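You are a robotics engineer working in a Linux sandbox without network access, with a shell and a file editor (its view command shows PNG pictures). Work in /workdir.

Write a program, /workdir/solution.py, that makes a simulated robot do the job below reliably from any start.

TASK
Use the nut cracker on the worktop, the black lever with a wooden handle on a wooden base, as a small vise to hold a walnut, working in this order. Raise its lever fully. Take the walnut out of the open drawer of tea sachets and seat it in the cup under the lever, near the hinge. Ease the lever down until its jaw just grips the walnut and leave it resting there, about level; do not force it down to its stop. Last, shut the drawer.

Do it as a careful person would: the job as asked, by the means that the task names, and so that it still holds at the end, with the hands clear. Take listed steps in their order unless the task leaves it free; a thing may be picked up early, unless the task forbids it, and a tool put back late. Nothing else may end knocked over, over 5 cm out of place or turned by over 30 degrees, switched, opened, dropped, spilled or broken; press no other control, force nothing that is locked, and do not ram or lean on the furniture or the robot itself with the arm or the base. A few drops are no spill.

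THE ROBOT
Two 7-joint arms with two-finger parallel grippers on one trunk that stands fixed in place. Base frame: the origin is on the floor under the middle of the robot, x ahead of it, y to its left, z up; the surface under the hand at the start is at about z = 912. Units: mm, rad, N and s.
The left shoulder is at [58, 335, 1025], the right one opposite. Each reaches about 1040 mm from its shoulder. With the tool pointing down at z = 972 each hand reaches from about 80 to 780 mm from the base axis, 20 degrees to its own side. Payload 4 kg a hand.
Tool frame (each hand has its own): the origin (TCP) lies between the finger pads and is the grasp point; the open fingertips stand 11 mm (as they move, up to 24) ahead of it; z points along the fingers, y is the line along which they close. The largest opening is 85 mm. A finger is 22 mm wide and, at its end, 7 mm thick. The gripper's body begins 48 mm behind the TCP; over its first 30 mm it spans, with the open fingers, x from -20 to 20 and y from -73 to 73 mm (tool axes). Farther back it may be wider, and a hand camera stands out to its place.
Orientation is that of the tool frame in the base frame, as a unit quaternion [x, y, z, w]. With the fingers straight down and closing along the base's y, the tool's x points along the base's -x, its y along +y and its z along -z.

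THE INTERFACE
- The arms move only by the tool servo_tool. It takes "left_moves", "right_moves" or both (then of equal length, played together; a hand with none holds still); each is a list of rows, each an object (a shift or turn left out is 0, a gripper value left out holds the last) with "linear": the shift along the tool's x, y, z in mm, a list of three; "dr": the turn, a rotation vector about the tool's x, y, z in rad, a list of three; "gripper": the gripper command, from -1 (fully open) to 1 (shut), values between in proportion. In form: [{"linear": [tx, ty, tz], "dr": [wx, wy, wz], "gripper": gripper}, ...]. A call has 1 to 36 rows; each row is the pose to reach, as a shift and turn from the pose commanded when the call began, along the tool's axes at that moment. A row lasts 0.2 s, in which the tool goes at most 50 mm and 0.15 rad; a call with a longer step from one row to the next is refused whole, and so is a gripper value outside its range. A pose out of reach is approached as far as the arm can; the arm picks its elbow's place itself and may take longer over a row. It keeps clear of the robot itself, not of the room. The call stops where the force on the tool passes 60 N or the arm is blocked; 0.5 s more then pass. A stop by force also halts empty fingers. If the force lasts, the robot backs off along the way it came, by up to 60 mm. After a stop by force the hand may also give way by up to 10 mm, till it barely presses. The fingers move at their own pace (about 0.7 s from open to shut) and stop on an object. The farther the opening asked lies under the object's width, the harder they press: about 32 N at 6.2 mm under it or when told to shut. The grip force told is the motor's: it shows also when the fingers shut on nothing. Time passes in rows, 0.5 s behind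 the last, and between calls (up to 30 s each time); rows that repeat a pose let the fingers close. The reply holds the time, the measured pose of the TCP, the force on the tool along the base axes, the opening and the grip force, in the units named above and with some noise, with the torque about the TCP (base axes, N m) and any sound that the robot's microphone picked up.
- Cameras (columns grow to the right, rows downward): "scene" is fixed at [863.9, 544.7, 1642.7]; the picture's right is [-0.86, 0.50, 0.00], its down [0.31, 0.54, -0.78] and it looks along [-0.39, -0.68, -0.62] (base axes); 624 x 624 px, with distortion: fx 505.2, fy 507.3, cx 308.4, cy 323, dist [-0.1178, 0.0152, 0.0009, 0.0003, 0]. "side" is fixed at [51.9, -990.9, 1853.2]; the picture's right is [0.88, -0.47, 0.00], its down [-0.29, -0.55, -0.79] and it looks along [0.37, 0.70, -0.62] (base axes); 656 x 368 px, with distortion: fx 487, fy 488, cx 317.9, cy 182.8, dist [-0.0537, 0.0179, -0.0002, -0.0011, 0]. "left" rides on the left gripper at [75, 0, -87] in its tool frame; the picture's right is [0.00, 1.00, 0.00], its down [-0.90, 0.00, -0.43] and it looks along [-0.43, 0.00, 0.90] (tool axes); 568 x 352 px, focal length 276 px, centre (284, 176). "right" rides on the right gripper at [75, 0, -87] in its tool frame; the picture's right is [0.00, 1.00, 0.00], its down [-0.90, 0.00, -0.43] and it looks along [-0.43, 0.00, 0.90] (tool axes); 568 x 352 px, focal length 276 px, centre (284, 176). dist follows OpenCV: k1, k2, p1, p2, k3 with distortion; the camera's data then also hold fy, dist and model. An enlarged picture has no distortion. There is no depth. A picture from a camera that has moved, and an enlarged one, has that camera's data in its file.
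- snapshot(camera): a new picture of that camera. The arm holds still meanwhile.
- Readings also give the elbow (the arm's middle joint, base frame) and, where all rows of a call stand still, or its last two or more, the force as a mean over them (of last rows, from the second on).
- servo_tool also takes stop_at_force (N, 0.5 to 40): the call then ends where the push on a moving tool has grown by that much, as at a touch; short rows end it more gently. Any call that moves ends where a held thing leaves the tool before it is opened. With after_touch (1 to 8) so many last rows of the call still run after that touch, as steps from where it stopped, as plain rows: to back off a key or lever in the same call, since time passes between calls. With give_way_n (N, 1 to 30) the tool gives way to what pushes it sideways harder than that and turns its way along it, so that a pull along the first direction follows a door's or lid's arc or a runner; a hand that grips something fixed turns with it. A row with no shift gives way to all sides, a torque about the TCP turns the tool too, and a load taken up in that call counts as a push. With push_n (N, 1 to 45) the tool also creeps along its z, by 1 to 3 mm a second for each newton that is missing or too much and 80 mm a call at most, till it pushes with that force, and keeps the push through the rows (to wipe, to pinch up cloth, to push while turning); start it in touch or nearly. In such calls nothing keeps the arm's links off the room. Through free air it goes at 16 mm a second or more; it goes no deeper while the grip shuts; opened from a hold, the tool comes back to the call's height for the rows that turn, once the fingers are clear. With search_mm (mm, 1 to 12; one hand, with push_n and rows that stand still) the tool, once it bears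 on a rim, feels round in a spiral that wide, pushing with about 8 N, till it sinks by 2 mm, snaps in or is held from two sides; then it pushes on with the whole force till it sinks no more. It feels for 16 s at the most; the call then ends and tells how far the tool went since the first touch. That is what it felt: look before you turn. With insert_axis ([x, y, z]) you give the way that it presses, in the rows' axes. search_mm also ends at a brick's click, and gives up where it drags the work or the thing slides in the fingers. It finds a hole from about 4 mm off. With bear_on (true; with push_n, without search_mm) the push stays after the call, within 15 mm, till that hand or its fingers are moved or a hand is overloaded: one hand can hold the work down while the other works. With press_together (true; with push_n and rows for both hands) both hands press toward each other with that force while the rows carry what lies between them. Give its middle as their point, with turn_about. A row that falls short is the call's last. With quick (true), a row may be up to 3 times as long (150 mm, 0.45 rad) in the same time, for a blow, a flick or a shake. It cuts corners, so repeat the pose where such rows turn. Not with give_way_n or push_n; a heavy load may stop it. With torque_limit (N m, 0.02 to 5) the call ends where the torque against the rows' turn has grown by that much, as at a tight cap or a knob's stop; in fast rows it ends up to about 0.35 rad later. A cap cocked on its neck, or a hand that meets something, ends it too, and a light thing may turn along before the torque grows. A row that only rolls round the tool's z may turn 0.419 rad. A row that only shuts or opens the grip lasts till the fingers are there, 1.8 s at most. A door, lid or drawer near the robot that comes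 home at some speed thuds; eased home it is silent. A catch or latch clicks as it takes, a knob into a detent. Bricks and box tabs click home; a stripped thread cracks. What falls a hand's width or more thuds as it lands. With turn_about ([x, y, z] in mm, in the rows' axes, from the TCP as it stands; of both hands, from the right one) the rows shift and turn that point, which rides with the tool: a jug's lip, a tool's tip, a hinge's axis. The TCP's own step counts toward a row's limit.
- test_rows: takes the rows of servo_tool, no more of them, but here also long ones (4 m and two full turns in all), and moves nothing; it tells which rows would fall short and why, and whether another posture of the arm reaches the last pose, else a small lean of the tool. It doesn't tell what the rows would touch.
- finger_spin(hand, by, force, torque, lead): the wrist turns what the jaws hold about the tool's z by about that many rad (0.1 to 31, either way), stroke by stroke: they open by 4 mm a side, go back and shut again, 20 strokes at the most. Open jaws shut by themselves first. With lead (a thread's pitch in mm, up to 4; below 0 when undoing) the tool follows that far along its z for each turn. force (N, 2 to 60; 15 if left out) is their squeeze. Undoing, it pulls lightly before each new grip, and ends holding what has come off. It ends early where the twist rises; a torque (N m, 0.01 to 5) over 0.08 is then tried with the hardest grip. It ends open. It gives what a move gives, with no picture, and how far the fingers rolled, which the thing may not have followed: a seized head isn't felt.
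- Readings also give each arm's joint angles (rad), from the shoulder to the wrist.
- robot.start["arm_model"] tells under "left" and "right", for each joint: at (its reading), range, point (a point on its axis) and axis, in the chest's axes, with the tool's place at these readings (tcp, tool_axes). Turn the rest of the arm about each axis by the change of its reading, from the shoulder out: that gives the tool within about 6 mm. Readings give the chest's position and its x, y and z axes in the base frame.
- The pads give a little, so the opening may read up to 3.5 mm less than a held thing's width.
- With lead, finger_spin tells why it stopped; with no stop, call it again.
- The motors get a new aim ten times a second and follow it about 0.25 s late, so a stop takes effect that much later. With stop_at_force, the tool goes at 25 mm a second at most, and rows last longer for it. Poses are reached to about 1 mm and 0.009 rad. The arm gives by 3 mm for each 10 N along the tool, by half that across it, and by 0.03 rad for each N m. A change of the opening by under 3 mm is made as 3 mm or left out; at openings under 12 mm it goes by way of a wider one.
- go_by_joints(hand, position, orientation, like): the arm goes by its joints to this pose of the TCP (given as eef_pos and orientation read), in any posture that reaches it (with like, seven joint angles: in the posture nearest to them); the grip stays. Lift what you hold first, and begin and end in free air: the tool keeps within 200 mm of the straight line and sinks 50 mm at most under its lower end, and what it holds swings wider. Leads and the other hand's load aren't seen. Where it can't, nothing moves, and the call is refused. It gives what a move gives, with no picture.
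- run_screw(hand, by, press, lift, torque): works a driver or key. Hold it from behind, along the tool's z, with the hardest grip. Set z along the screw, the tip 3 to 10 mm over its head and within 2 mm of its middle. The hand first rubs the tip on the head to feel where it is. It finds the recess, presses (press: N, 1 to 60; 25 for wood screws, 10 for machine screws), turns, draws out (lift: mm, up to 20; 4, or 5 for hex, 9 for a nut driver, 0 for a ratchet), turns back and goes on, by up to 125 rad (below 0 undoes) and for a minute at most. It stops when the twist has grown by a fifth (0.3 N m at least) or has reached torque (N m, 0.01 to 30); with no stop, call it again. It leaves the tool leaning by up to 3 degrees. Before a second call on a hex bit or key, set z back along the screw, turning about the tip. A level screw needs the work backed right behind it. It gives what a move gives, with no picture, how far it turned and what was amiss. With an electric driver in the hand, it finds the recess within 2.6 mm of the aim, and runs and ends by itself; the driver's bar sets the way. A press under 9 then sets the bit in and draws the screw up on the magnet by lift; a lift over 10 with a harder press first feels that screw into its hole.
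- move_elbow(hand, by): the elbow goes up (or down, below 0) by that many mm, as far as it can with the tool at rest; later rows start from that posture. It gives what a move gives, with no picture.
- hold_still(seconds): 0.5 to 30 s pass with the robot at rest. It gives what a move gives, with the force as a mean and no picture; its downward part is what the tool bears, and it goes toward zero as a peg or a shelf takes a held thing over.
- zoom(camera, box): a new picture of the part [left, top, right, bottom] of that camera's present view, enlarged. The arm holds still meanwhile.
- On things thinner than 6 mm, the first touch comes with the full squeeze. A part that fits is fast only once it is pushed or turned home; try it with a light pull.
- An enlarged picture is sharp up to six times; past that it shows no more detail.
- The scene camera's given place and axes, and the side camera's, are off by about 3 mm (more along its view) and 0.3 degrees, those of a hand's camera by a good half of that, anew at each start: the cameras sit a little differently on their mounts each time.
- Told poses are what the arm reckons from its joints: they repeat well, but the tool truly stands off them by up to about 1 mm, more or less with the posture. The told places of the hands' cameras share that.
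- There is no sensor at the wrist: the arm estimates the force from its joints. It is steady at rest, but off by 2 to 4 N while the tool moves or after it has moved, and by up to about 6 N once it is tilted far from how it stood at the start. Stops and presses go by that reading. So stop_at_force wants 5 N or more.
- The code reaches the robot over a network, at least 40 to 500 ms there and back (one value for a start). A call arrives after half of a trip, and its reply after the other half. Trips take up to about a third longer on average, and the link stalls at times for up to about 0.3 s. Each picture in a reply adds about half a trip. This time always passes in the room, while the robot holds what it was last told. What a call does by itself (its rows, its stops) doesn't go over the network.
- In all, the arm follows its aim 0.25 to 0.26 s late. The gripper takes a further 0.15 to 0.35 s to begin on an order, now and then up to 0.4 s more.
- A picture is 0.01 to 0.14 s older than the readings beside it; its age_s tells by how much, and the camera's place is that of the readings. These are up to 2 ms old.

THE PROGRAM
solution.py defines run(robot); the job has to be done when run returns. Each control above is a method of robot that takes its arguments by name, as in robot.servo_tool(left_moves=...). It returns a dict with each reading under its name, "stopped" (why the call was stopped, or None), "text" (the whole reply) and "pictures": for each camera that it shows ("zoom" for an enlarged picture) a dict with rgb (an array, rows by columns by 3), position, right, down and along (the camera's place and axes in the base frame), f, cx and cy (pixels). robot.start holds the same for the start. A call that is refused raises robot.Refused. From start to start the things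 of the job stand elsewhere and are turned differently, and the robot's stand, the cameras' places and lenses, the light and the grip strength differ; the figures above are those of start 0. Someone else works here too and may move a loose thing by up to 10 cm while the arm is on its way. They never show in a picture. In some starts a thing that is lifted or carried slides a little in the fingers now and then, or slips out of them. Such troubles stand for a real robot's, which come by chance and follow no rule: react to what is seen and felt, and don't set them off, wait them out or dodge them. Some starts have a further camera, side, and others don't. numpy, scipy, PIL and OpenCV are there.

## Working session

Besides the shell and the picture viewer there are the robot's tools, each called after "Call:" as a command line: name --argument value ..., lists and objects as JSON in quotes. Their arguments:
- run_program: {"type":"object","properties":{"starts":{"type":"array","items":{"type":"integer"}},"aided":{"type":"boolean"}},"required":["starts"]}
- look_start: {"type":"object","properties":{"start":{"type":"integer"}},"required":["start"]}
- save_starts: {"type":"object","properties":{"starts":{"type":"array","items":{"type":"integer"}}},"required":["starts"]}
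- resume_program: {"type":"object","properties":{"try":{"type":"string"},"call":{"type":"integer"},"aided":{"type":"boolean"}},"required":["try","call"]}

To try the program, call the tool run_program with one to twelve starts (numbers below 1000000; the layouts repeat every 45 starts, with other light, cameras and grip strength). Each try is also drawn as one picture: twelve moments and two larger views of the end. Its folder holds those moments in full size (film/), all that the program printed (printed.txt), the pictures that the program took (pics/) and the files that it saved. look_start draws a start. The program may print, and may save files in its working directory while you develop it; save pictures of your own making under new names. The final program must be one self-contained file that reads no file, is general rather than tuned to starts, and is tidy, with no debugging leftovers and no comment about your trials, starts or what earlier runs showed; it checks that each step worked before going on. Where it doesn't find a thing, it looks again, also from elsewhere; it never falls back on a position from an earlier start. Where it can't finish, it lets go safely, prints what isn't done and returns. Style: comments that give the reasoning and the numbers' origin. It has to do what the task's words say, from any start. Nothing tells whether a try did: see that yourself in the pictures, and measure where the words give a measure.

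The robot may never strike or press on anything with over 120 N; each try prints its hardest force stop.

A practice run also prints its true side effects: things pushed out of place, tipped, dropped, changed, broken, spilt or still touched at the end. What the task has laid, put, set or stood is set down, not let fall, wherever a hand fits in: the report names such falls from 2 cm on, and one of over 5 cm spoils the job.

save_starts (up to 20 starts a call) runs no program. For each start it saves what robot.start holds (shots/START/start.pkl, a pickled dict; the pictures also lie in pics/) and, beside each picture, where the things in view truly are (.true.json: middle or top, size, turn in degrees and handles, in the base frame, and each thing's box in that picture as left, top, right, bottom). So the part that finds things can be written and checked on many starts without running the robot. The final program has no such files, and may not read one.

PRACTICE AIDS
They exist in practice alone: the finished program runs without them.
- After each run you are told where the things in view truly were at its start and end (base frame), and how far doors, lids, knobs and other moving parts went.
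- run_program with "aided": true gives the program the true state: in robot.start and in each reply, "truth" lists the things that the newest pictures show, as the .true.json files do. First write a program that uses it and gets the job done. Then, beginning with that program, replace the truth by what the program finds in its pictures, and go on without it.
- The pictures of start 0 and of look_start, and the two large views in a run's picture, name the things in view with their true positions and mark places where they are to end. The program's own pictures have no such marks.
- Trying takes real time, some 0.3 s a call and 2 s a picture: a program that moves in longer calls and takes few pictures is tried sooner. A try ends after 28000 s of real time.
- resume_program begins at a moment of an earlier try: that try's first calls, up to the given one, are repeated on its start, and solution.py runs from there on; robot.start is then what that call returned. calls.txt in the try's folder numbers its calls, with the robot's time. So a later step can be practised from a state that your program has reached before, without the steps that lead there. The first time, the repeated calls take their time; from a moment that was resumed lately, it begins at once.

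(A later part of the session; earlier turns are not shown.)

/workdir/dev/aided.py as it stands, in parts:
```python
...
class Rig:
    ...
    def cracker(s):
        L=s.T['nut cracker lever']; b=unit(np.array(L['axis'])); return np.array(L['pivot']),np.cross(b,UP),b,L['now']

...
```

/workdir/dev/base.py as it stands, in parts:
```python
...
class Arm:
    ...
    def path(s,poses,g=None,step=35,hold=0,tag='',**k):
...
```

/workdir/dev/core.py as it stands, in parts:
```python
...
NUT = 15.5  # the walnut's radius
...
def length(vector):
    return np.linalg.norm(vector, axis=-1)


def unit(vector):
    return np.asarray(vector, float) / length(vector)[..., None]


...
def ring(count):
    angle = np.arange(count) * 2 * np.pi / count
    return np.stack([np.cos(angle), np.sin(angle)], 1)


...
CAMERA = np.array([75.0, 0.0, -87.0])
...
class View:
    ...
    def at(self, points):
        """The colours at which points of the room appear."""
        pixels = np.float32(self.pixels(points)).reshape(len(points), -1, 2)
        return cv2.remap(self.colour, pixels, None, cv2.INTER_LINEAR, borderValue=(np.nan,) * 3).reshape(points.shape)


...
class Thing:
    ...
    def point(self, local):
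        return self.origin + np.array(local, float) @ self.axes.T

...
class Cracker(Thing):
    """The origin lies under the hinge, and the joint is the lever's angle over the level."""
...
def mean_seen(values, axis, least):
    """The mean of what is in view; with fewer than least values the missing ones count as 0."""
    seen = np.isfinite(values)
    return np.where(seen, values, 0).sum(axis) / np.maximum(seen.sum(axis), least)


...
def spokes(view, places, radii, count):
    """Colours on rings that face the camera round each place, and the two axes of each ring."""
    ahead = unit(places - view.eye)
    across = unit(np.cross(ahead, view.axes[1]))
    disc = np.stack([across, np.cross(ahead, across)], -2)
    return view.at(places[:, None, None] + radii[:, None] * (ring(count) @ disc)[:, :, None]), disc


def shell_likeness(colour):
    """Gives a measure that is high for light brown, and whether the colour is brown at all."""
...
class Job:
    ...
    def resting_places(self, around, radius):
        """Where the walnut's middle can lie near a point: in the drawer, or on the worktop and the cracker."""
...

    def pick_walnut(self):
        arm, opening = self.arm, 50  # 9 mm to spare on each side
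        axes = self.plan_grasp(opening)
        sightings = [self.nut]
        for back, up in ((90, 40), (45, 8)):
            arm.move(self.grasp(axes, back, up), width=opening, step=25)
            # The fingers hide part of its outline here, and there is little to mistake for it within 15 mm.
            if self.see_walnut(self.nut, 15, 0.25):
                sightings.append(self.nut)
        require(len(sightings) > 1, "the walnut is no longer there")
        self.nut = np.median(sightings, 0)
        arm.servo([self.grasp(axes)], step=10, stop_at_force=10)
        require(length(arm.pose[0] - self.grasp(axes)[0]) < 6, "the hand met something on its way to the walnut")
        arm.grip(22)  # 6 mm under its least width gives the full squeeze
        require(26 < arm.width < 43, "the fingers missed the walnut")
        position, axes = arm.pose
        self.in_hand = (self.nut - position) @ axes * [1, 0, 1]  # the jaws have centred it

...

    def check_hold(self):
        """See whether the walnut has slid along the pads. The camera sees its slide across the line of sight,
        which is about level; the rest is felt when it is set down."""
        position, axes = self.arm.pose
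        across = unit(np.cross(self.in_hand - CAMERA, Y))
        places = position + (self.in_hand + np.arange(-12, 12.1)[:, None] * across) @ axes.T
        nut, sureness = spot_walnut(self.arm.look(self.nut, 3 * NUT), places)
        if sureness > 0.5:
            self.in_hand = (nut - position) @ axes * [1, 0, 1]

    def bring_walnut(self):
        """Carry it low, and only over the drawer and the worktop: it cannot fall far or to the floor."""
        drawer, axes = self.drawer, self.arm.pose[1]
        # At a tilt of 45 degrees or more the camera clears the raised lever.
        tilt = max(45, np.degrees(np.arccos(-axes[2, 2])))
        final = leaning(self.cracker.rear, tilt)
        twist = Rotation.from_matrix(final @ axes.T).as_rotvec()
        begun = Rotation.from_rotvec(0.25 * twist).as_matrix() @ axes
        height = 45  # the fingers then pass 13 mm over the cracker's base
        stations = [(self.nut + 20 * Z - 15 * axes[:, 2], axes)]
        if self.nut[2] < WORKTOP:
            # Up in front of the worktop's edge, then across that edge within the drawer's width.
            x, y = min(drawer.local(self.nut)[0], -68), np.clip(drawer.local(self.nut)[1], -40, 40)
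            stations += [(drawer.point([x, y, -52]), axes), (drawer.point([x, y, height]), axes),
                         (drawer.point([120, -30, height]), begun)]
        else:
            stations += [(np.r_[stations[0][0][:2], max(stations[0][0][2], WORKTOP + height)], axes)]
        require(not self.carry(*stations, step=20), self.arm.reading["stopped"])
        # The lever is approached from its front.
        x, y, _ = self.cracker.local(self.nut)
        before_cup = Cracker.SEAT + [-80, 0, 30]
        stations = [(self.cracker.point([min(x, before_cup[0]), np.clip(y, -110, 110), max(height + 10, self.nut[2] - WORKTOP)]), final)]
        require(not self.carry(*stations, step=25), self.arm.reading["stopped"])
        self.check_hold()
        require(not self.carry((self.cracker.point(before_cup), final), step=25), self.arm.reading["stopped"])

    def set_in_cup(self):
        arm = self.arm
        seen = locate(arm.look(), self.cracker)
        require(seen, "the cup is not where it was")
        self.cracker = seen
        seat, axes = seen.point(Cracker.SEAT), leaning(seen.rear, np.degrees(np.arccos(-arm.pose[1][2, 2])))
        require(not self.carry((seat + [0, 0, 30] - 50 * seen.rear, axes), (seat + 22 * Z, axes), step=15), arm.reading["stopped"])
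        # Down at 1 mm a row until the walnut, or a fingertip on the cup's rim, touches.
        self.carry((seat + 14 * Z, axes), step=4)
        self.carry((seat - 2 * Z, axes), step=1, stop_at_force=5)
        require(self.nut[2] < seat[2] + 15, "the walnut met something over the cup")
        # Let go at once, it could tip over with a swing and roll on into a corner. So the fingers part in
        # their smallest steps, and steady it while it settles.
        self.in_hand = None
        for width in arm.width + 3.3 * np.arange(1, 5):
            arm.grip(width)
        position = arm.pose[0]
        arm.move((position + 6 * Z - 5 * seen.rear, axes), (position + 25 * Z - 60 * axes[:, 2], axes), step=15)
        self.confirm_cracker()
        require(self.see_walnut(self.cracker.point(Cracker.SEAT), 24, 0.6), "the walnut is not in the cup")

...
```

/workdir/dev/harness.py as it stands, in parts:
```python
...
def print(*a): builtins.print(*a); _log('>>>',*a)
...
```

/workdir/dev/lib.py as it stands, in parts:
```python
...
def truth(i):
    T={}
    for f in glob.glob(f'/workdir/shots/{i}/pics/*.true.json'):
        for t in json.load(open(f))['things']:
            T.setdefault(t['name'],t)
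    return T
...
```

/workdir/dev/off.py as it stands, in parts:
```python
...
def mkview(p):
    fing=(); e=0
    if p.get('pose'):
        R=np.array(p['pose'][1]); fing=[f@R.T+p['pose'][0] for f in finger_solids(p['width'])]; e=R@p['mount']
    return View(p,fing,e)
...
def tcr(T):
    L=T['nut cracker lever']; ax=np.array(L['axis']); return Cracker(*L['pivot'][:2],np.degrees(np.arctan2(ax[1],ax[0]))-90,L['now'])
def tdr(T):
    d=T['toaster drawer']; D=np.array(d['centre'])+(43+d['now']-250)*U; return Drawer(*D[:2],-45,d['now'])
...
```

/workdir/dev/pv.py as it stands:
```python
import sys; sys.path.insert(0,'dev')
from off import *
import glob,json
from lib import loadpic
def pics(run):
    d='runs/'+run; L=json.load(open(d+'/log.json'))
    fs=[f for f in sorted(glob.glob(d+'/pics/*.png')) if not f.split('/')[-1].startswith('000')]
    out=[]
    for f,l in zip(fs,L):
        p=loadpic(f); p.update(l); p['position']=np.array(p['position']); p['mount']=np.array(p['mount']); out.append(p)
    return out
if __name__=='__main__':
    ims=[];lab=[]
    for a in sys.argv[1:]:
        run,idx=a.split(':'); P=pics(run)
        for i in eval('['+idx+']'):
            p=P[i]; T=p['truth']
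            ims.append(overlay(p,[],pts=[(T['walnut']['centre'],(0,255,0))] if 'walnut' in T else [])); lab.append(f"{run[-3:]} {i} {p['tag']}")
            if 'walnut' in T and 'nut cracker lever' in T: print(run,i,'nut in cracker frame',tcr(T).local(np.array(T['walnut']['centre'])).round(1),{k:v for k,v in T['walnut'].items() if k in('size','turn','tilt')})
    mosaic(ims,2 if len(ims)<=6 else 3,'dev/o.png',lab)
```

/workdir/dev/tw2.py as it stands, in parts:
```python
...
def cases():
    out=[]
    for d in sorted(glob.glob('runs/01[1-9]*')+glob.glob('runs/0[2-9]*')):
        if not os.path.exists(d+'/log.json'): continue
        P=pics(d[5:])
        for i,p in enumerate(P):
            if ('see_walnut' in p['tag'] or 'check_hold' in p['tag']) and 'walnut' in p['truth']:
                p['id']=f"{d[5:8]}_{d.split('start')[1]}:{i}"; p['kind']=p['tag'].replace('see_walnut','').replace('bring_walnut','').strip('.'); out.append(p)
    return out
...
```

```bash
cd /workdir; cat shots/0/pics/*scene.true.json | python3 -c "
import json,sys
d=json.load(sys.stdin)
for t in (d if isinstance(d,list) else d.get('things',d)): print(t)
" | cut -c1-500; grep -h "lower_lever\|lift_handle" -A1 runs/013_start104/out.txt | cut -c1-200
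```

```text
{'name': 'nut cracker lever', 'centre': [543.0, -287.0, 961.0], 'handles': [[493.0, -237.0, 953.0]], 'moves': 'turns', 'axis': [0.71, 0.71, 0.0], 'pivot': [639.0, -383.0, 975.0], 'now': -6.0, 'shut_open': [-6.0, 80.0], 'box': [181, 294, 295, 332]}
{'name': 'walnut', 'centre': [643.0, 124.0, 766.0], 'size': [36.0, 31.0, 31.0], 'yaw': -122.0, 'tilt': 0, 'foot_top_z': [751.0, 782.0], 'box': [287, 524, 302, 544]}
{'name': 'nut cracker cup', 'top': [607.0, -351.0, 935.0], 'size': [40.0, 40.0], 'yaw': -135.0}
{'name': 'toaster drawer', 'centre': [670.0, 103.0, 771.0], 'handles': [[520.0, 253.0, 786.0]], 'moves': 'slides', 'axis': [-0.71, 0.71, 0.0], 'now': 250.0, 'shut_open': [0.0, 340.0], 'box': [204, 454, 395, 640]}
{'name': 'tea sachet', 'centre': [540.0, 131.0, 749.0], 'size': [62.0, 70.0, 3.0], 'yaw': -132.0, 'tilt': 0, 'foot_top_z': [748.0, 751.0], 'box': [323, 499, 363, 534]}
{'name': 'tea sachet', 'centre': [592.0, 182.0, 749.0], 'size': [62.0, 70.0, 3.0], 'yaw': -135.0, 'tilt': 0, 'foot_top_z': [748.0, 751.0], 'box': [312, 530, 357, 571]}
{'name': 'tea sachet', 'centre': [641.0, 234.0, 749.0], 'size': [62.0, 70.0, 3.0], 'yaw': -134.0, 'tilt': 0, 'foot_top_z': [748.0, 751.0], 'box': [306, 566, 350, 601]}
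{'name': 'nut cracker', 'centre': [558.0, -302.0, 950.0], 'size': [100.0, 295.0, 76.0], 'yaw': -135.0, 'tilt': 0, 'foot_top_z': [912.0, 988.0], 'box': [166, 288, 304, 354]}
{'name': 'tea sachet', 'centre': [597.0, 73.0, 749.0], 'size': [62.0, 70.0, 3.0], 'yaw': -131.0, 'tilt': 0, 'foot_top_z': [748.0, 751.0], 'box': [282, 489, 323, 524]}
{'name': 'tea sachet', 'centre': [650.0, 125.0, 749.0], 'size': [62.0, 70.0, 3.0], 'yaw': -132.0, 'tilt': 0, 'foot_top_z': [748.0, 751.0], 'box': [269, 521, 314, 559]}
{'name': 'tea sachet', 'centre': [700.0, 174.0, 749.0], 'size': [62.0, 70.0, 3.0], 'yaw': -137.0, 'tilt': 0, 'foot_top_z': [748.0, 751.0], 'box': [258, 554, 305, 588]}
go raise_lever.lift_handle t40 p[677 67 1106] F[1 0 1] w85.3 q[-0.6 0.3 0.1 1.5 -0.8 1.4 0.1]  
go raise_lever.lift_handle t42 p[648 100 1115] F[0 -0 0] w85.3 q[-0.5 0.4 -0.1 1.2 -0.3 1.6 -0.4]  
go raise_lever.lift_handle t44 p[618 134 1124] F[0 1 0] w85.3 q[0.0 0.4 0.1 1.0 -0.1 1.7 -0.6]  
go raise_lever.lift_handle t46 p[589 168 1132] F[1 0 2] w85.3 q[0.5 0.3 0.3 1.2 0.3 1.5 -0.9]  
go raise_lever.lift_handle t49 p[559 201 1141] F[0 2 1] w85.3 q[0.6 0.2 0.0 1.6 0.8 1.3 -1.6]  
se raise_lever.lift_handle t50 p[480 202 1027] F[-0 2 1] w50.0 q[0.9 0.4 -0.0 1.9 1.1 1.3 -2.3]  
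  pic2 snapshot lift_handle.confirm_cracker
    nut cracker 774 201 h-44.7 j-6.4 sup0.86 err 0.8 1.2 h0.3 j-0.4 (true -6.0)
se raise_lever.lift_handle t53 p[537 199 957] F[-0 3 1] w50.0 q[0.8 0.5 0.0 2.0 1.2 1.1 -2.4]  
se raise_lever.lift_handle t55 p[537 200 958] F[-0 2 1] w24.0 q[0.8 0.5 0.0 2.0 1.2 1.1 -2.4]  
se raise_lever.lift_handle t58 p[573 200 1102] F[-4 1 -0] w24.0 q[0.3 0.3 -0.1 1.4 0.3 1.3 -1.2]  
se raise_lever.lift_handle t59 p[574 200 1101] F[-1 2 0] w50.5 q[0.3 0.3 -0.1 1.4 0.3 1.3 -1.2]  
se raise_lever.lift_handle t61 p[549 100 1143] F[-0 2 2] w50.5 q[0.2 0.1 -0.0 1.6 0.3 1.4 -1.1]  
go see_cracker.travel t63 p[589 83 1138] F[1 1 1] w50.5 q[-0.1 0.2 0.1 1.4 -0.1 1.5 -0.5]  
--
se lower_lever.see_cracker t158 p[710 34 1161] F[0 1 2] w85.3 q[-0.9 0.2 0.0 1.9 -1.2 1.2 0.5]  
  pic15 snapshot lower_lever.see_cracker
    nut cracker 776 202 h-44.2 j79.9 sup0.87 err 0.1 0.9 h0.3 j-0.1 (true 80.0)
se lower_lever.guide_lever t163 p[743 127 1167] F[1 1 1] w40.5 q[-0.8 0.6 -0.1 1.7 -1.5 1.5 -0.7]  
se lower_lever.guide_lever t164 p[742 198 1167] F[1 1 0] w40.5 q[-0.7 0.6 -0.1 1.7 -1.6 1.4 -0.7]  
se lower_lever.guide_lever t169 p[601 192 1062] F[0 1 1] w40.5 q[-0.6 0.5 -0.1 2.0 -1.4 1.2 0.3]  
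se lower_lever.guide_lever t171 p[617 130 1089] F[2 3 1] w40.5 q[-0.8 0.4 -0.1 1.9 -1.3 1.4 0.3]  
go see_cracker.travel t172 p[711 33 1120] F[-0 2 2] w40.5 q[-0.9 0.2 0.1 1.9 -1.2 1.2 0.6]  
se lower_lever.see_cracker t174 p[711 33 1120] F[-0 2 2] w85.3 q[-0.9 0.2 0.1 1.9 -1.2 1.2 0.6]  
  pic16 snapshot lower_lever.see_cracker
    nut cracker 775 203 h-44.1 j28.3 sup0.91 err -0.3 1.0 h0.5 j-0.0 (true 28.3)
go lower_lever t178 p[683 43 1125] F[1 2 1] w85.3 q[-0.5 0.3 0.3 1.5 -0.8 1.5 0.2]  
go lower_lever t180 p[654 51 1130] F[1 2 1] w85.3 q[-0.2 0.3 0.3 1.3 -0.5 1.6 -0.2]  
go lower_lever t182 p[627 61 1134] F[-1 0 1] w85.3 q[0.1 0.2 0.3 1.4 -0.0 1.4 -0.5]  
go lower_lever t184 p[599 70 1139] F[1 -0 1] w85.3 q[0.4 -0.0 0.1 1.7 0.5 1.2 -1.1]  
se lower_lever t186 p[596 199 1139] F[-1 1 0] w0.0 q[0.4 0.3 0.1 1.4 0.5 1.3 -1.2]  
  pic17 snapshot lower_lever.confirm_cracker
    nut cracker 775 202 h-44.3 j28.3 sup0.85 err -0.2 1.0 h0.3 j-0.0 (true 28.3)
se lower_lever t190 p[559 201 1051] F[1 0 2] w0.0 q[0.5 0.3 0.1 1.7 0.5 1.1 -1.5]  
se lower_lever t198 p[554 199 1015] F[1 1 3] w0.0 q[0.5 0.3 0.1 1.7 0.6 1.0 -1.5]  
se lower_lever t202 p[553 199 1003] F[-1 2 4] w0.0 q[0.5 0.3 0.1 1.8 0.6 1.0 -1.5] stopped in row 17 (right hand): the force on the tool changed by as much as was asked; the 
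se lower_lever t203 p[552 199 1008] F[1 1 0] w0.0 q[0.5 0.3 0.1 1.8 0.6 1.0 -1.5]  
se lower_lever t206 p[553 200 996] F[1 1 3] w0.0 q[0.5 0.3 0.1 1.8 0.6 0.9 -1.6] stopped in row 15 (right hand): the force on the tool changed by as much as was asked; the 
se lower_lever t208 p[553 199 1001] F[-0 3 1] w0.0 q[0.5 0.3 0.1 1.8 0.6 1.0 -1.6]  
se lower_lever t210 p[552 200 996] F[-0 2 4] w0.0 q[0.5 0.3 0.1 1.8 0.6 0.9 -1.6] stopped in row 10 (right hand): the force on the tool changed by as much as was asked; the 
se lower_lever t211 p[553 200 1000] F[-0 2 1] w0.0 q[0.5 0.3 0.1 1.8 0.6 1.0 -1.6]  
se lower_lever t213 p[550 99 1076] F[1 2 2] w0.0 q[0.5 0.0 0.1 1.9 0.5 1.1 -1.4]  
go see_cracker.travel t216 p[591 83 1082] F[-1 -1 1] w0.0 q[0.2 0.2 0.3 1.5 0.0 1.3 -0.7]  
--
se lower_lever.see_cracker t225 p[711 34 1098] F[0 1 1] w85.3 q[-0.9 0.3 0.0 2.0 -1.3 1.2 0.7]  
  pic18 snapshot lower_lever.see_cracker
    nut cracker 776 203 h-44.4 j-4.1 sup0.83 err -0.2 1.3 h0.2 j-0.4 (true -3.7)
```

```bash
cd /workdir; cat dev/off.py; cat > dev/tw4.py <<'EOF'
import sys; sys.path.insert(0,'dev')
from pv import *
import os
# colour of the worktop / base in the survey picture against that of the walnut in the drawer
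for d in sorted(glob.glob('runs/01[1-9]*')):
    if not os.path.exists(d+'/log.json'): continue
    P=pics(d[5:])
    if not P or 'nut cracker lever' not in P[0]['truth']: continue
    v=mkview(P[0]); cr=tcr(P[0]['truth'])
    run=np.linspace(-200,15,12)
    grey=np.nanmedian(v.at(cr.point([[x,y,0] for x in run for y in(-90,-75,75,90)])),0)
    wood=np.nanmedian(v.at(cr.point([[x,y,19] for x in run for y in(-40,-32,32,40)])),0)
    s=f'{d[5:]:14} grey {grey.round(2)} wood {wood.round(2)}'
    for p in P:
        if p['tag']=='find_walnut.see_walnut' and 'walnut' in p['truth']:
            n=np.array(p['truth']['walnut']['centre']); c,_=spokes(mkview(p),n[None],NUT+np.array([-11.5,-7.5,-4.5]),24)
            s+=f' nut {np.nanmedian(c.reshape(-1,3),0).round(2)}'; break
    print(s)
EOF
python3 dev/tw4.py
```

```text
import sys,time; sys.path.insert(0,'dev')
from lib import runpics,K,U,V,start,truth,grid as mosaic,gamma
from core import *
import core as C
RUNS=['007_start17']+['008_start%d'%i for i in (86,55,73,69,65,50)]
def mkview(p):
    fing=(); e=0
    if p.get('pose'):
        R=np.array(p['pose'][1]); fing=[f@R.T+p['pose'][0] for f in finger_solids(p['width'])]; e=R@p['mount']
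    return View(p,fing,e)
def calrun(r):
    P=runpics('runs/'+r); p=P['look']
    f,q=fit(View(p),Pads(np.array(p['pose'][0]),np.array(p['pose'][1])),(1,1,1),(5,2.5,1.2))
    for p in P.values(): p['mount']=f.state
    return P
def tcr(T):
    L=T['nut cracker lever']; ax=np.array(L['axis']); return Cracker(*L['pivot'][:2],np.degrees(np.arctan2(ax[1],ax[0]))-90,L['now'])
def tdr(T):
    d=T['toaster drawer']; D=np.array(d['centre'])+(43+d['now']-250)*U; return Drawer(*D[:2],-45,d['now'])
def overlay(p,things,s=1,g=0.7,pts=()):
    v=mkview(p); im=cv2.resize(gamma(p['rgb'],g),None,fx=s,fy=s,interpolation=cv2.INTER_CUBIC)
    for th in things:
        for sol,q in th.solids():
            if q is None: continue
            px=(v.pixels(th.point(sol))+0.5)*s-0.5
            h=cv2.convexHull((px*16).clip(-1e6,1e6).astype(np.int32)); cv2.polylines(im,[h],True,(0,255,255),1,cv2.LINE_AA,4)
    for q,c in pts: cv2.circle(im,tuple((((v.pixels(np.array(q,float))+0.5)*s-0.5)*16).astype(int)),32,c,-1,cv2.LINE_AA,4)
    return np.ascontiguousarray(im)
if __name__=='__main__':
    rng=np.random.default_rng(int(sys.argv[3]) if len(sys.argv)>3 else 0); big=float(sys.argv[2])
    PP=[calrun(r) for r in RUNS]
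    for t in sys.argv[1].split(','):
        out=[]
        for P in PP:
            if t not in P: continue
            p=P[t]; v=mkview(p); dr=t in('drawer','dview','shut'); T=(tdr if dr else tcr)(p['truth'])
            joints=range(0,340,20) if t in('dview','shut') else T.joint+np.array([-20,20]) if dr else range(-6,81,7) if t.startswith('side') else None
            g=type(T)(*(T.state+rng.uniform(-1,1,size=4)*[big,big,big/7,0 if joints is None else 5])); t0=time.time()
            f=locate(v,g,joints); t0=time.time()-t0
            if f is None: out.append('   none               '); continue
            e=f.state-T.state; e[:2]=K(np.r_[e[:2],0])[:2]
            out.append('%4.1f %4.1f %4.1f %4.1f %.2f'%(*e,fit(v,f,(.01,)*4,(1.2,))[1].mean()))
        print('%-8s'%t,'|'.join(out),'%.1fs'%t0,flush=True)
011_start100   grey [4.78 0.12 0.12] wood [4.3  0.43 0.53] nut [3.32 0.76 0.99]
011_start101   grey [5.18 0.01 0.01] wood [4.74 0.31 0.42] nut [3.75 0.54 0.71]
011_start102   grey [4.83 0.05 0.07] wood [4.27 0.38 0.52] nut [3.99 0.52 0.71]
011_start103   grey [4.62 0.08 0.12] wood [3.91 0.4  0.6 ] nut [3.98 0.51 0.72]
011_start92    grey [4.3  0.17 0.22] wood [3.39 0.53 0.79] nut [3.93 0.59 0.8 ]
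011_start93    grey [5.09 0.07 0.08] wood [4.58 0.38 0.5 ] nut [3.83 0.63 0.85]
011_start94    grey [4.92 0.11 0.11] wood [4.34 0.4  0.53] nut [3.8  0.68 0.97]
011_start95    grey [5.08 0.09 0.09] wood [4.55 0.39 0.49] nut [3.69 0.64 0.83]
011_start96    grey [4.51 0.05 0.13] wood [3.94 0.37 0.49] nut [3.86 0.53 0.8 ]
011_start97    grey [4.82 0.16 0.11] wood [4.06 0.5  0.51] nut [3.86 0.65 0.77]
011_start98    grey [4.91 0.   0.03] wood [3.84 0.33 0.5 ] nut [3.8  0.65 0.82]
011_start99    grey [4.63 0.1  0.22] wood [3.89 0.42 0.7 ] nut [4.12 0.48 0.74]
012_start102   grey [4.87 0.05 0.08] wood [4.24 0.38 0.52] nut [3.98 0.53 0.7 ]
012_start103   grey [4.56 0.08 0.12] wood [3.85 0.41 0.62] nut [4.11 0.5  0.68]
012_start93    grey [5.14 0.07 0.08] wood [4.61 0.39 0.5 ] nut [3.81 0.63 0.83]
012_start95    grey [5.07 0.09 0.08] wood [4.57 0.38 0.5 ] nut [3.67 0.65 0.86]
012_start96    grey [4.58 0.06 0.12] wood [3.81 0.37 0.49] nut [3.9  0.52 0.76]
012_start98    grey [4.91 0.   0.03] wood [3.83 0.32 0.5 ] nut [3.74 0.65 0.81]
013_start104   grey [4.77 0.03 0.03] wood [4.14 0.34 0.41] nut [4.1  0.49 0.62]
013_start105   grey [5.22 0.06 0.11] wood [4.67 0.34 0.5 ] nut [3.77 0.59 0.88]
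013_start106   grey [4.82 0.11 0.1 ] wood [4.18 0.42 0.53] nut [3.97 0.57 0.73]
013_start107   grey [4.72 0.11 0.23] wood [4.03 0.42 0.62]
013_start108   grey [4.93 0.06 0.07] wood [4.33 0.36 0.46] nut [4.09 0.53 0.69]
013_start109   grey [4.92 0.05 0.06] wood [4.36 0.36 0.47] nut [3.55 0.64 0.85]
013_start111   grey [4.88 0.13 0.15] wood [4.22 0.44 0.61] nut [3.94 0.59 0.82]
013_start112   grey [ 4.84 -0.05  0.04] wood [4.17 0.25 0.42]
013_start113   grey [4.77 0.08 0.16] wood [4.01 0.43 0.66] nut [4.45 0.43 0.56]
013_start114   grey [4.74 0.11 0.18] wood [4.01 0.44 0.62] nut [4.08 0.56 0.81]
013_start115   grey [4.94 0.1  0.11] wood [4.27 0.41 0.59] nut [4.02 0.5  0.63]
013_start116   grey [5.24 0.01 0.02] wood [4.65 0.29 0.39] nut [3.82 0.51 0.68]
```

```bash
cd /workdir; cat > dev/pz.py <<'EOF'
import sys; sys.path.insert(0,'dev')
from pv import *
ims=[];lab=[]
for r in sys.argv[1:]:
    P=pics(r)
    for i,p in enumerate(P):
        if p['tag']=='find_walnut.see_walnut': ims.append(p['rgb']); lab.append(f'{r} {i}'); break
mosaic(ims,2 if len(ims)<=6 else 3,'dev/o.png',lab)
EOF
python3 dev/pz.py 014_start112 011_start100 013_start113 013_start116 011_start99 014_start126
```

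```text
(no output)
```

View /workdir/dev/o.png

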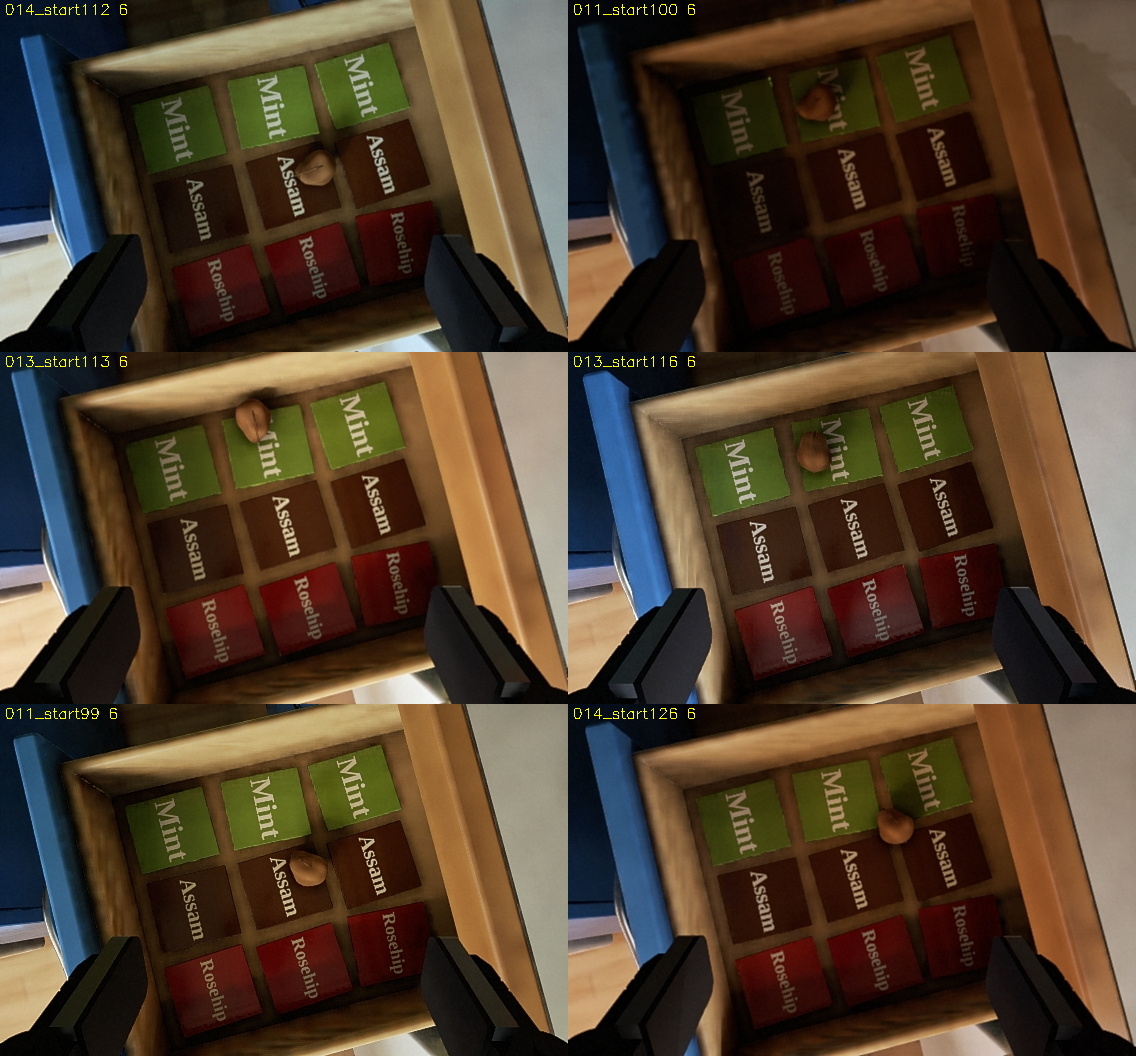

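```bash
cd /workdir; cat > dev/ws.py <<'EOF'
"""walnut test set: all pictures with a known walnut place"""
import sys; sys.path.insert(0,'dev')
from pv import *
import os,pickle
class J(Job):
    def __init__(s,T): s.cracker=tcr(T) if 'nut cracker lever' in T else None; s.drawer=tdr(T)
def build():
    out=[]; rng=np.random.default_rng(0)
    for d in sorted(glob.glob('runs/01[1-9]*')+glob.glob('runs/0[2-9]*')):
        if not os.path.exists(d+'/log.json'): continue
        P=pics(d[5:]); n=int(d.split('start')[1]); T0=truth(n%45)
        if not P: continue
        v=mkview(P[0]); cr=tcr(T0); run=np.linspace(-200,15,12)
        grey=np.nanmedian(v.at(cr.point([[x,y,0] for x in run for y in(-90,-75,75,90)])),0)
        picks=0
        for i,p in enumerate(P):
            if not('see_walnut' in p['tag'] or 'check_hold' in p['tag']): continue
            kind=p['tag'].replace('see_walnut','').replace('bring_walnut','').strip('.')
            T=p['truth']
            if 'walnut' not in T:
                if kind=='pick_walnut': picks+=1
                if picks>2 or kind not in('find_walnut','pick_walnut') or (picks==2 and kind=='find_walnut'): continue
                T=T0
            T={**T0,**T}; j=J(T); nut=np.array(T['walnut']['centre'])
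            if kind=='find_walnut': pl=j.resting_places(j.drawer.point([-78,0,-145]) if nut[2]<900 else nut+[*rng.uniform(-40,40,2),0],115)
            elif kind=='pick_walnut': pl=j.resting_places(nut+rng.uniform(-2,2,3),33)
            elif kind=='set_in_cup': pl=j.resting_places(j.cracker.point(Cracker.SEAT),39)
            else:
                pos,ax=map(np.array,p['pose']); ih=np.array([-5.5,0,17]); across=unit(np.cross(ih-CAMERA,Y))
                pl=pos+(ih+np.arange(-12,12.1)[:,None]*across)@ax.T
            if kind!='check_hold' and length((pl-nut)[:,:2]).min()>6: continue
            v=mkview(p)
            if not np.isfinite(v.at(nut[None])).all(): continue
            out.append(dict(id=f"{d[5:8]}_{n}:{i}",kind=kind,view=v,nut=nut,places=pl,grey=grey,rgb=p['rgb']))
    pickle.dump(out,open('/tmp/ws.pkl','wb')); return out
def load(): return pickle.load(open('/tmp/ws.pkl','rb'))
_CS=None;_F=None
def _one(i):
    c=_CS[i]; s=_F(c); far=length(np.cross(c['places']-c['nut'],unit(c['nut']-c['view'].eye)))
    near=far<6
    if not near.any(): near=far<=far.min()
    k=np.where(far>14,s,-9).argmax()
    return s[near].max(),s[k] if far[k]>14 else 0,far[s.argmax()],c['id'],c['kind'],k
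def evaluate(CS,f,n=3):
    global _CS,_F; _CS,_F=CS,f
    from multiprocessing import Pool
    with Pool() as P: R=P.map(_one,range(len(CS)))
    for kind in('find_walnut','pick_walnut','check_hold','set_in_cup'):
        Q=[r for r in R if r[4]==kind]
        print(f'{kind:12}',len(Q),'true',np.percentile([r[0] for r in Q],[0,10,50]).round(2),'false',np.percentile([r[1] for r in Q],[50,90,100]).round(2),'err',np.percentile([r[2] for r in Q],[50,90,100]).round(1),
              ' | '.join('%s %.2f/%.2f'%(r[3],r[0],r[1]) for r in sorted(Q,key=lambda r:r[0]-r[1])[:n]))
    return R
if __name__=='__main__': print(len(build()))
EOF
export OMP_NUM_THREADS=1; nproc; python3 dev/ws.py; cat > dev/tw5.py <<'EOF'
import sys; sys.path.insert(0,'dev')
from ws import *
cv2.setNumThreads(0)
CS=load()
def old(c,wb=0):
    col=spokes(c['view'], c['places'], NUT + np.array([-11.5, -7.5, -4.5, 3, 5.5]), 24)[0]
    like, brown = shell_likeness(col-wb*(c['grey']-[0,.08,.1])*[0,1,1])
    inside = np.sort(like[..., :3].reshape(len(like), -1))[:, 12, None]
    edges = np.tanh((inside - like[..., 3:].mean(-1)) / 0.2)
    strip = np.nan_to_num(1 - np.maximum(edges[:, :12], edges[:, 12:])).clip(0, 1).mean(1)
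    return (mean_seen(edges, 1, 14) - 1.5 * strip) * mean_seen(brown[..., :3], (1, 2), 54) ** 2
def circ(c,noise=0.04,wl=0.6,rad=np.arange(-3,4.6,1.5)):
    col=spokes(c['view'], c['places'], NUT + rad, 48)[0]*np.float32([wl,1,1])
    r=length(np.diff(col,axis=2))/1.5
    t=np.roll(col,-1,1)-col; t=length(t[:,:,1:]+t[:,:,:-1])/2/2.1
    t=(t+np.roll(t,1,1))/2
    q=((r**2-t**2).sum(-1))/((r**2+t**2).sum(-1)+len(rad)*noise**2)
    return mean_seen(q,1,30)
if __name__=='__main__':
    print('old'); evaluate(CS,old)
    print('old wb'); evaluate(CS,lambda c:old(c,1))
    for nz in(0.01,0.02,0.04):
        print('circ',nz); evaluate(CS,lambda c:circ(c,nz))
EOF
time python3 dev/tw5.py
```

```text
1
226
old
find_walnut  58 true [0.72 0.84 0.95] false [0.49 0.64 0.94] err [2.8 4.6 6.2] 014_112:6 0.74/0.72 | 011_103:18 1.00/0.94 | 011_103:26 1.00/0.93
pick_walnut  110 true [0.19 0.62 0.87] false [0.25 0.57 0.89] err [2.5 5.2 8.2] 012_95:8 0.19/0.25 | 011_95:20 0.25/0.22 | 011_95:24 0.29/0.22
check_hold   29 true [-1.18  0.07  0.76] false [0. 0. 0.] err [ 2.1  7.7 12.9] 011_92:17 -1.11/0.00 | 011_96:25 -1.18/-1.10 | 011_96:17 -0.99/-1.10
set_in_cup   29 true [0.91 0.96 1.  ] false [0.61 0.72 0.83] err [2.4 4.  5.1] 013_116:12 0.92/0.80 | 011_103:12 0.96/0.83 | 013_104:12 0.91/0.65
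old wb
find_walnut  58 true [0.57 0.86 0.96] false [0.47 0.67 0.94] err [ 2.9  4.8 21.1] 013_109:6 0.57/0.59 | 011_103:18 1.00/0.94 | 011_103:26 1.00/0.93
pick_walnut  110 true [0.2  0.57 0.88] false [0.24 0.55 0.89] err [2.5 5.2 8.2] 012_95:8 0.20/0.25 | 011_95:24 0.27/0.22 | 013_109:8 0.61/0.54
check_hold   29 true [-1.21  0.19  0.78] false [0. 0. 0.] err [ 2.8  8.6 12.9] 011_92:17 -1.06/0.00 | 011_96:25 -1.21/-1.06 | 011_96:17 -0.91/-1.14
set_in_cup   29 true [0.88 0.96 1.  ] false [0.67 0.75 0.83] err [2.  3.5 4.1] 011_103:12 0.96/0.83 | 012_98:14 1.00/0.79 | 013_108:12 1.00/0.78
circ 0.01
find_walnut  58 true [0.52 0.57 0.63] false [0.57 0.61 0.64] err [  3.3 133.9 169.8] 011_95:14 0.57/0.63 | 011_95:10 0.58/0.64 | 011_93:6 0.57/0.61
pick_walnut  110 true [0.56 0.6  0.7 ] false [0.59 0.64 0.71] err [ 2.8 27.5 38.5] 013_104:8 0.58/0.71 | 011_93:8 0.56/0.67 | 012_93:8 0.57/0.67
check_hold   29 true [0.42 0.5  0.56] false [0.   0.13 0.32] err [0.8 2.3 3.1] 011_96:17 0.61/0.32 | 011_99:9 0.44/0.12 | 011_100:9 0.52/0.14
set_in_cup   29 true [0.77 0.79 0.86] false [0.56 0.59 0.6 ] err [1.9 3.3 7. ] 011_101:12 0.77/0.55 | 013_111:12 0.80/0.58 | 011_100:12 0.81/0.57
circ 0.02
find_walnut  58 true [0.51 0.56 0.62] false [0.56 0.6  0.63] err [  3.3 131.  169.8] 011_95:14 0.56/0.63 | 011_95:10 0.57/0.63 | 012_95:6 0.54/0.58
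pick_walnut  110 true [0.56 0.6  0.69] false [0.58 0.63 0.7 ] err [ 2.6  7.7 38.5] 013_104:8 0.57/0.70 | 011_93:8 0.56/0.66 | 012_93:8 0.57/0.66
check_hold   29 true [0.41 0.49 0.56] false [0.   0.13 0.3 ] err [0.9 2.3 3.1] 011_96:17 0.59/0.30 | 011_99:9 0.43/0.11 | 011_100:9 0.52/0.13
set_in_cup   29 true [0.76 0.79 0.86] false [0.55 0.57 0.59] err [1.9 3.3 7. ] 011_101:12 0.76/0.55 | 013_111:12 0.80/0.57 | 011_100:12 0.81/0.56
circ 0.04
find_walnut  58 true [0.48 0.53 0.59] false [0.53 0.57 0.61] err [  3.3 131.1 169.9] 011_95:14 0.53/0.60 | 011_95:10 0.54/0.60 | 013_116:6 0.48/0.52
pick_walnut  110 true [0.53 0.58 0.67] false [0.55 0.61 0.66] err [ 2.5  7.1 37. ] 013_104:8 0.55/0.66 | 011_93:8 0.54/0.64 | 012_93:8 0.55/0.64
check_hold   29 true [0.37 0.45 0.52] false [0.   0.13 0.27] err [0.9 2.3 3.1] 011_96:17 0.54/0.27 | 011_99:9 0.41/0.11 | 011_100:9 0.50/0.13
set_in_cup   29 true [0.74 0.78 0.84] false [0.52 0.56 0.57] err [1.9 3.3 4.5] 011_101:12 0.76/0.53 | 013_111:12 0.78/0.54 | 013_104:12 0.74/0.48
real	0m28.089s
user	0m48.675s
sys	0m4.596s
```

```bash
cd /workdir; export OMP_NUM_THREADS=1; cat > dev/tw6.py <<'EOF'
import sys; sys.path.insert(0,'dev')
from tw5 import *
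def circ2(c,noise=0.04,wl=0.6,rad=np.arange(-3,4.6,1.5),h=1.0,pw=1,N=24):
    v,pl=c['view'],c['places']
    ahead = unit(pl - v.eye); across = unit(np.cross(ahead, v.axes[1])); disc = np.stack([across, np.cross(ahead, across)], -2)
    out=(ring(N)@disc)[:,:,None]; along=np.roll(out,N//4,1); P=pl[:,None,None]+(NUT+rad)[:,None]*out
    W=np.float32([wl,1,1])
    r=(((v.at(P+h*out)-v.at(P-h*out))*W)**2).sum(-1); t=(((v.at(P+h*along)-v.at(P-h*along))*W)**2).sum(-1)
    q=((r-pw*t)/(r+t+noise**2)).max(-1) if pw>1 else (r-t).sum(-1)/(r+t+noise**2).sum(-1)
    return mean_seen(q,1,0.6*N)
if __name__=='__main__':
    for k in(dict(noise=.04),dict(noise=.08),dict(noise=.08,pw=5),dict(noise=.15,pw=5),dict(noise=.15,pw=12)):
        print(k); evaluate(CS,lambda c:circ2(c,**k))
EOF
time python3 dev/tw6.py
```

```text
{'noise': 0.04}
find_walnut  58 true [0.43 0.51 0.55] false [0.52 0.58 0.61] err [  3.6 124.8 165.5] 011_93:6 0.46/0.58 | 011_103:6 0.49/0.61 | 013_116:6 0.43/0.52
pick_walnut  110 true [0.28 0.43 0.54] false [0.41 0.49 0.57] err [ 3.3 28.  40.3] 012_95:8 0.28/0.44 | 011_95:12 0.40/0.47 | 011_95:8 0.37/0.43
check_hold   29 true [0.28 0.49 0.55] false [0.   0.05 0.1 ] err [1.6 4.1 7.1] 011_92:17 0.28/0.00 | 011_96:17 0.54/0.10 | 011_99:9 0.47/0.01
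set_in_cup   29 true [0.63 0.65 0.72] false [0.43 0.47 0.55] err [2.  3.  4.5] 013_105:12 0.72/0.55 | 011_101:12 0.63/0.44 | 012_98:14 0.73/0.52
{'noise': 0.08}
find_walnut  58 true [0.4  0.48 0.53] false [0.49 0.54 0.6 ] err [  3.9 123.5 172.8] 011_103:6 0.47/0.59 | 011_93:6 0.44/0.54 | 013_116:6 0.40/0.48
pick_walnut  110 true [0.27 0.41 0.52] false [0.39 0.47 0.56] err [ 3.2 28.  39.6] 012_95:8 0.27/0.43 | 011_95:12 0.38/0.45 | 011_95:8 0.36/0.42
check_hold   29 true [0.25 0.45 0.51] false [0.   0.06 0.08] err [1.6 4.1 7.1] 011_92:17 0.25/0.00 | 011_96:17 0.48/0.08 | 011_99:9 0.43/0.02
set_in_cup   29 true [0.62 0.64 0.71] false [0.4  0.45 0.51] err [2.  3.  4.5] 011_101:12 0.62/0.42 | 013_104:12 0.64/0.43 | 012_98:14 0.72/0.51
{'noise': 0.08, 'pw': 5}
find_walnut  58 true [0.51 0.56 0.66] false [0.54 0.61 0.65] err [  2.5   5.5 130.2] 011_93:6 0.51/0.60 | 011_94:6 0.56/0.63 | 011_94:10 0.61/0.65
pick_walnut  110 true [0.51 0.6  0.67] false [0.55 0.66 0.77] err [ 3.2 29.7 35.4] 012_95:8 0.54/0.71 | 012_93:8 0.51/0.66 | 011_94:12 0.60/0.73
check_hold   29 true [0.49 0.53 0.59] false [0.   0.08 0.13] err [2.2 3.3 5.7] 011_99:9 0.50/0.08 | 011_100:9 0.54/0.08 | 013_114:9 0.53/0.05
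set_in_cup   29 true [0.67 0.73 0.78] false [0.42 0.54 0.6 ] err [2.3 4.2 5.3] 011_101:12 0.72/0.55 | 011_94:20 0.70/0.52 | 013_108:12 0.82/0.60
{'noise': 0.15, 'pw': 5}
find_walnut  58 true [0.45 0.5  0.59] false [0.49 0.55 0.57] err [  2.5  73.1 173.7] 011_93:6 0.45/0.50 | 013_113:6 0.46/0.50 | 011_95:10 0.52/0.56
pick_walnut  110 true [0.48 0.54 0.61] false [0.49 0.61 0.73] err [ 3.  31.8 37.8] 012_95:8 0.50/0.66 | 011_95:12 0.53/0.66 | 011_95:24 0.52/0.64
check_hold   29 true [0.41 0.45 0.53] false [0.   0.09 0.14] err [2.  3.6 5.7] 011_100:9 0.46/0.12 | 011_99:9 0.41/0.05 | 011_96:17 0.48/0.11
set_in_cup   29 true [0.63 0.67 0.74] false [0.38 0.49 0.52] err [2.5 4.3 5. ] 011_101:12 0.67/0.50 | 011_94:20 0.66/0.45 | 011_98:14 0.72/0.49
{'noise': 0.15, 'pw': 12}
find_walnut  58 true [0.1  0.18 0.36] false [0.28 0.35 0.41] err [  3.5 107.5 132.6] 011_94:6 0.12/0.40 | 011_93:6 0.10/0.32 | 011_95:6 0.18/0.35
pick_walnut  110 true [0.11 0.22 0.37] false [0.32 0.45 0.6 ] err [ 4.6 33.8 47.1] 012_95:8 0.11/0.44 | 011_94:12 0.25/0.56 | 011_95:12 0.18/0.46
check_hold   29 true [0.28 0.38 0.44] false [0.   0.   0.02] err [1.6 3.1 5.4] 011_92:17 0.28/0.00 | 013_104:9 0.38/0.00 | 012_102:9 0.40/0.00
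set_in_cup   29 true [0.37 0.45 0.54] false [0.14 0.26 0.32] err [3.  4.6 6.6] 011_101:12 0.40/0.22 | 011_94:20 0.37/0.18 | 011_98:14 0.51/0.31
real	0m47.721s
user	1m22.398s
sys	0m8.732s
```

```bash
cd /workdir; export OMP_NUM_THREADS=1; cat > dev/tw7.py <<'EOF'
import sys; sys.path.insert(0,'dev')
from ws import *
CS=load()
import matplotlib
EOF
python3 -c "import matplotlib" ; python3 -c "import sklearn"; cat > dev/tw7.py <<'EOF'
import sys; sys.path.insert(0,'dev')
from ws import *
CS=load()
# scatter of colours: walnut (white), Assam (red), floor (green), walls (blue), rosehip (magenta)
W=560; im=np.zeros((2*W,2*W,3),np.uint8)
def put(P,col,k):
    for l,r,y in P[np.isfinite(P).all(1)]:
        for q,(a,b) in enumerate((((l-2)/3.5,r/1.3),((l-2)/3.5,y/1.3),(y/1.3,r/1.3),((l-2)/3.5,(r-0.7*y)/1.0+0.5))):
            if 0<a<1 and 0<b<1: cv2.circle(im,(int(a*W)+W*(q%2),int((1-b)*W)+W*(q//2)),1,col,-1)
rng=np.random.default_rng(0)
for c in CS:
    if c['kind']!='find_walnut' or c['nut'][2]>900: continue
    n=int(c['id'].split('_')[1].split(':')[0]); T=truth(n%45); dr=tdr(T); v=c['view']; wb=c['grey']*[0,1,1]*float(sys.argv[1])
    def at(loc):
        P=dr.point(np.array(loc,float)-[dr.joint,0,0]); P=P[length((P-c['nut'])[:,:2])>30]; return v.at(P)-wb
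    put(at([[x,y,-161] for x in(72,118,153,199,233,275) for y in(-15,0,15)]),(255,60,60),0)
    put(at([[x,y,-163] for x in(72,95,118,153,175,199) for y in(-37,37,109)]),(60,255,60),0)
    put(at([[x,113,-130] for x in(72,118,153,199)]),(80,120,255),0)
    put(at([[x,y,-161] for x in(72,118,153,199) for y in(-57,-72)]),(255,0,255),0)
    put(spokes(v,c['nut'][None],np.array([4,8,11.]),8)[0].reshape(-1,3)-wb,(255,255,255),0)
cv2.line(im,(W,0),(W,2*W),(90,90,90));cv2.line(im,(0,W),(2*W,W),(90,90,90))
cv2.imwrite('dev/o.png',im[...,::-1])
EOF
python3 dev/tw7.py 1
```

```text
Traceback (most recent call last):
  File "<string>", line 1, in <module>
    import matplotlib
ModuleNotFoundError: No module named 'matplotlib'
Traceback (most recent call last):
  File "<string>", line 1, in <module>
    import sklearn
ModuleNotFoundError: No module named 'sklearn'
```

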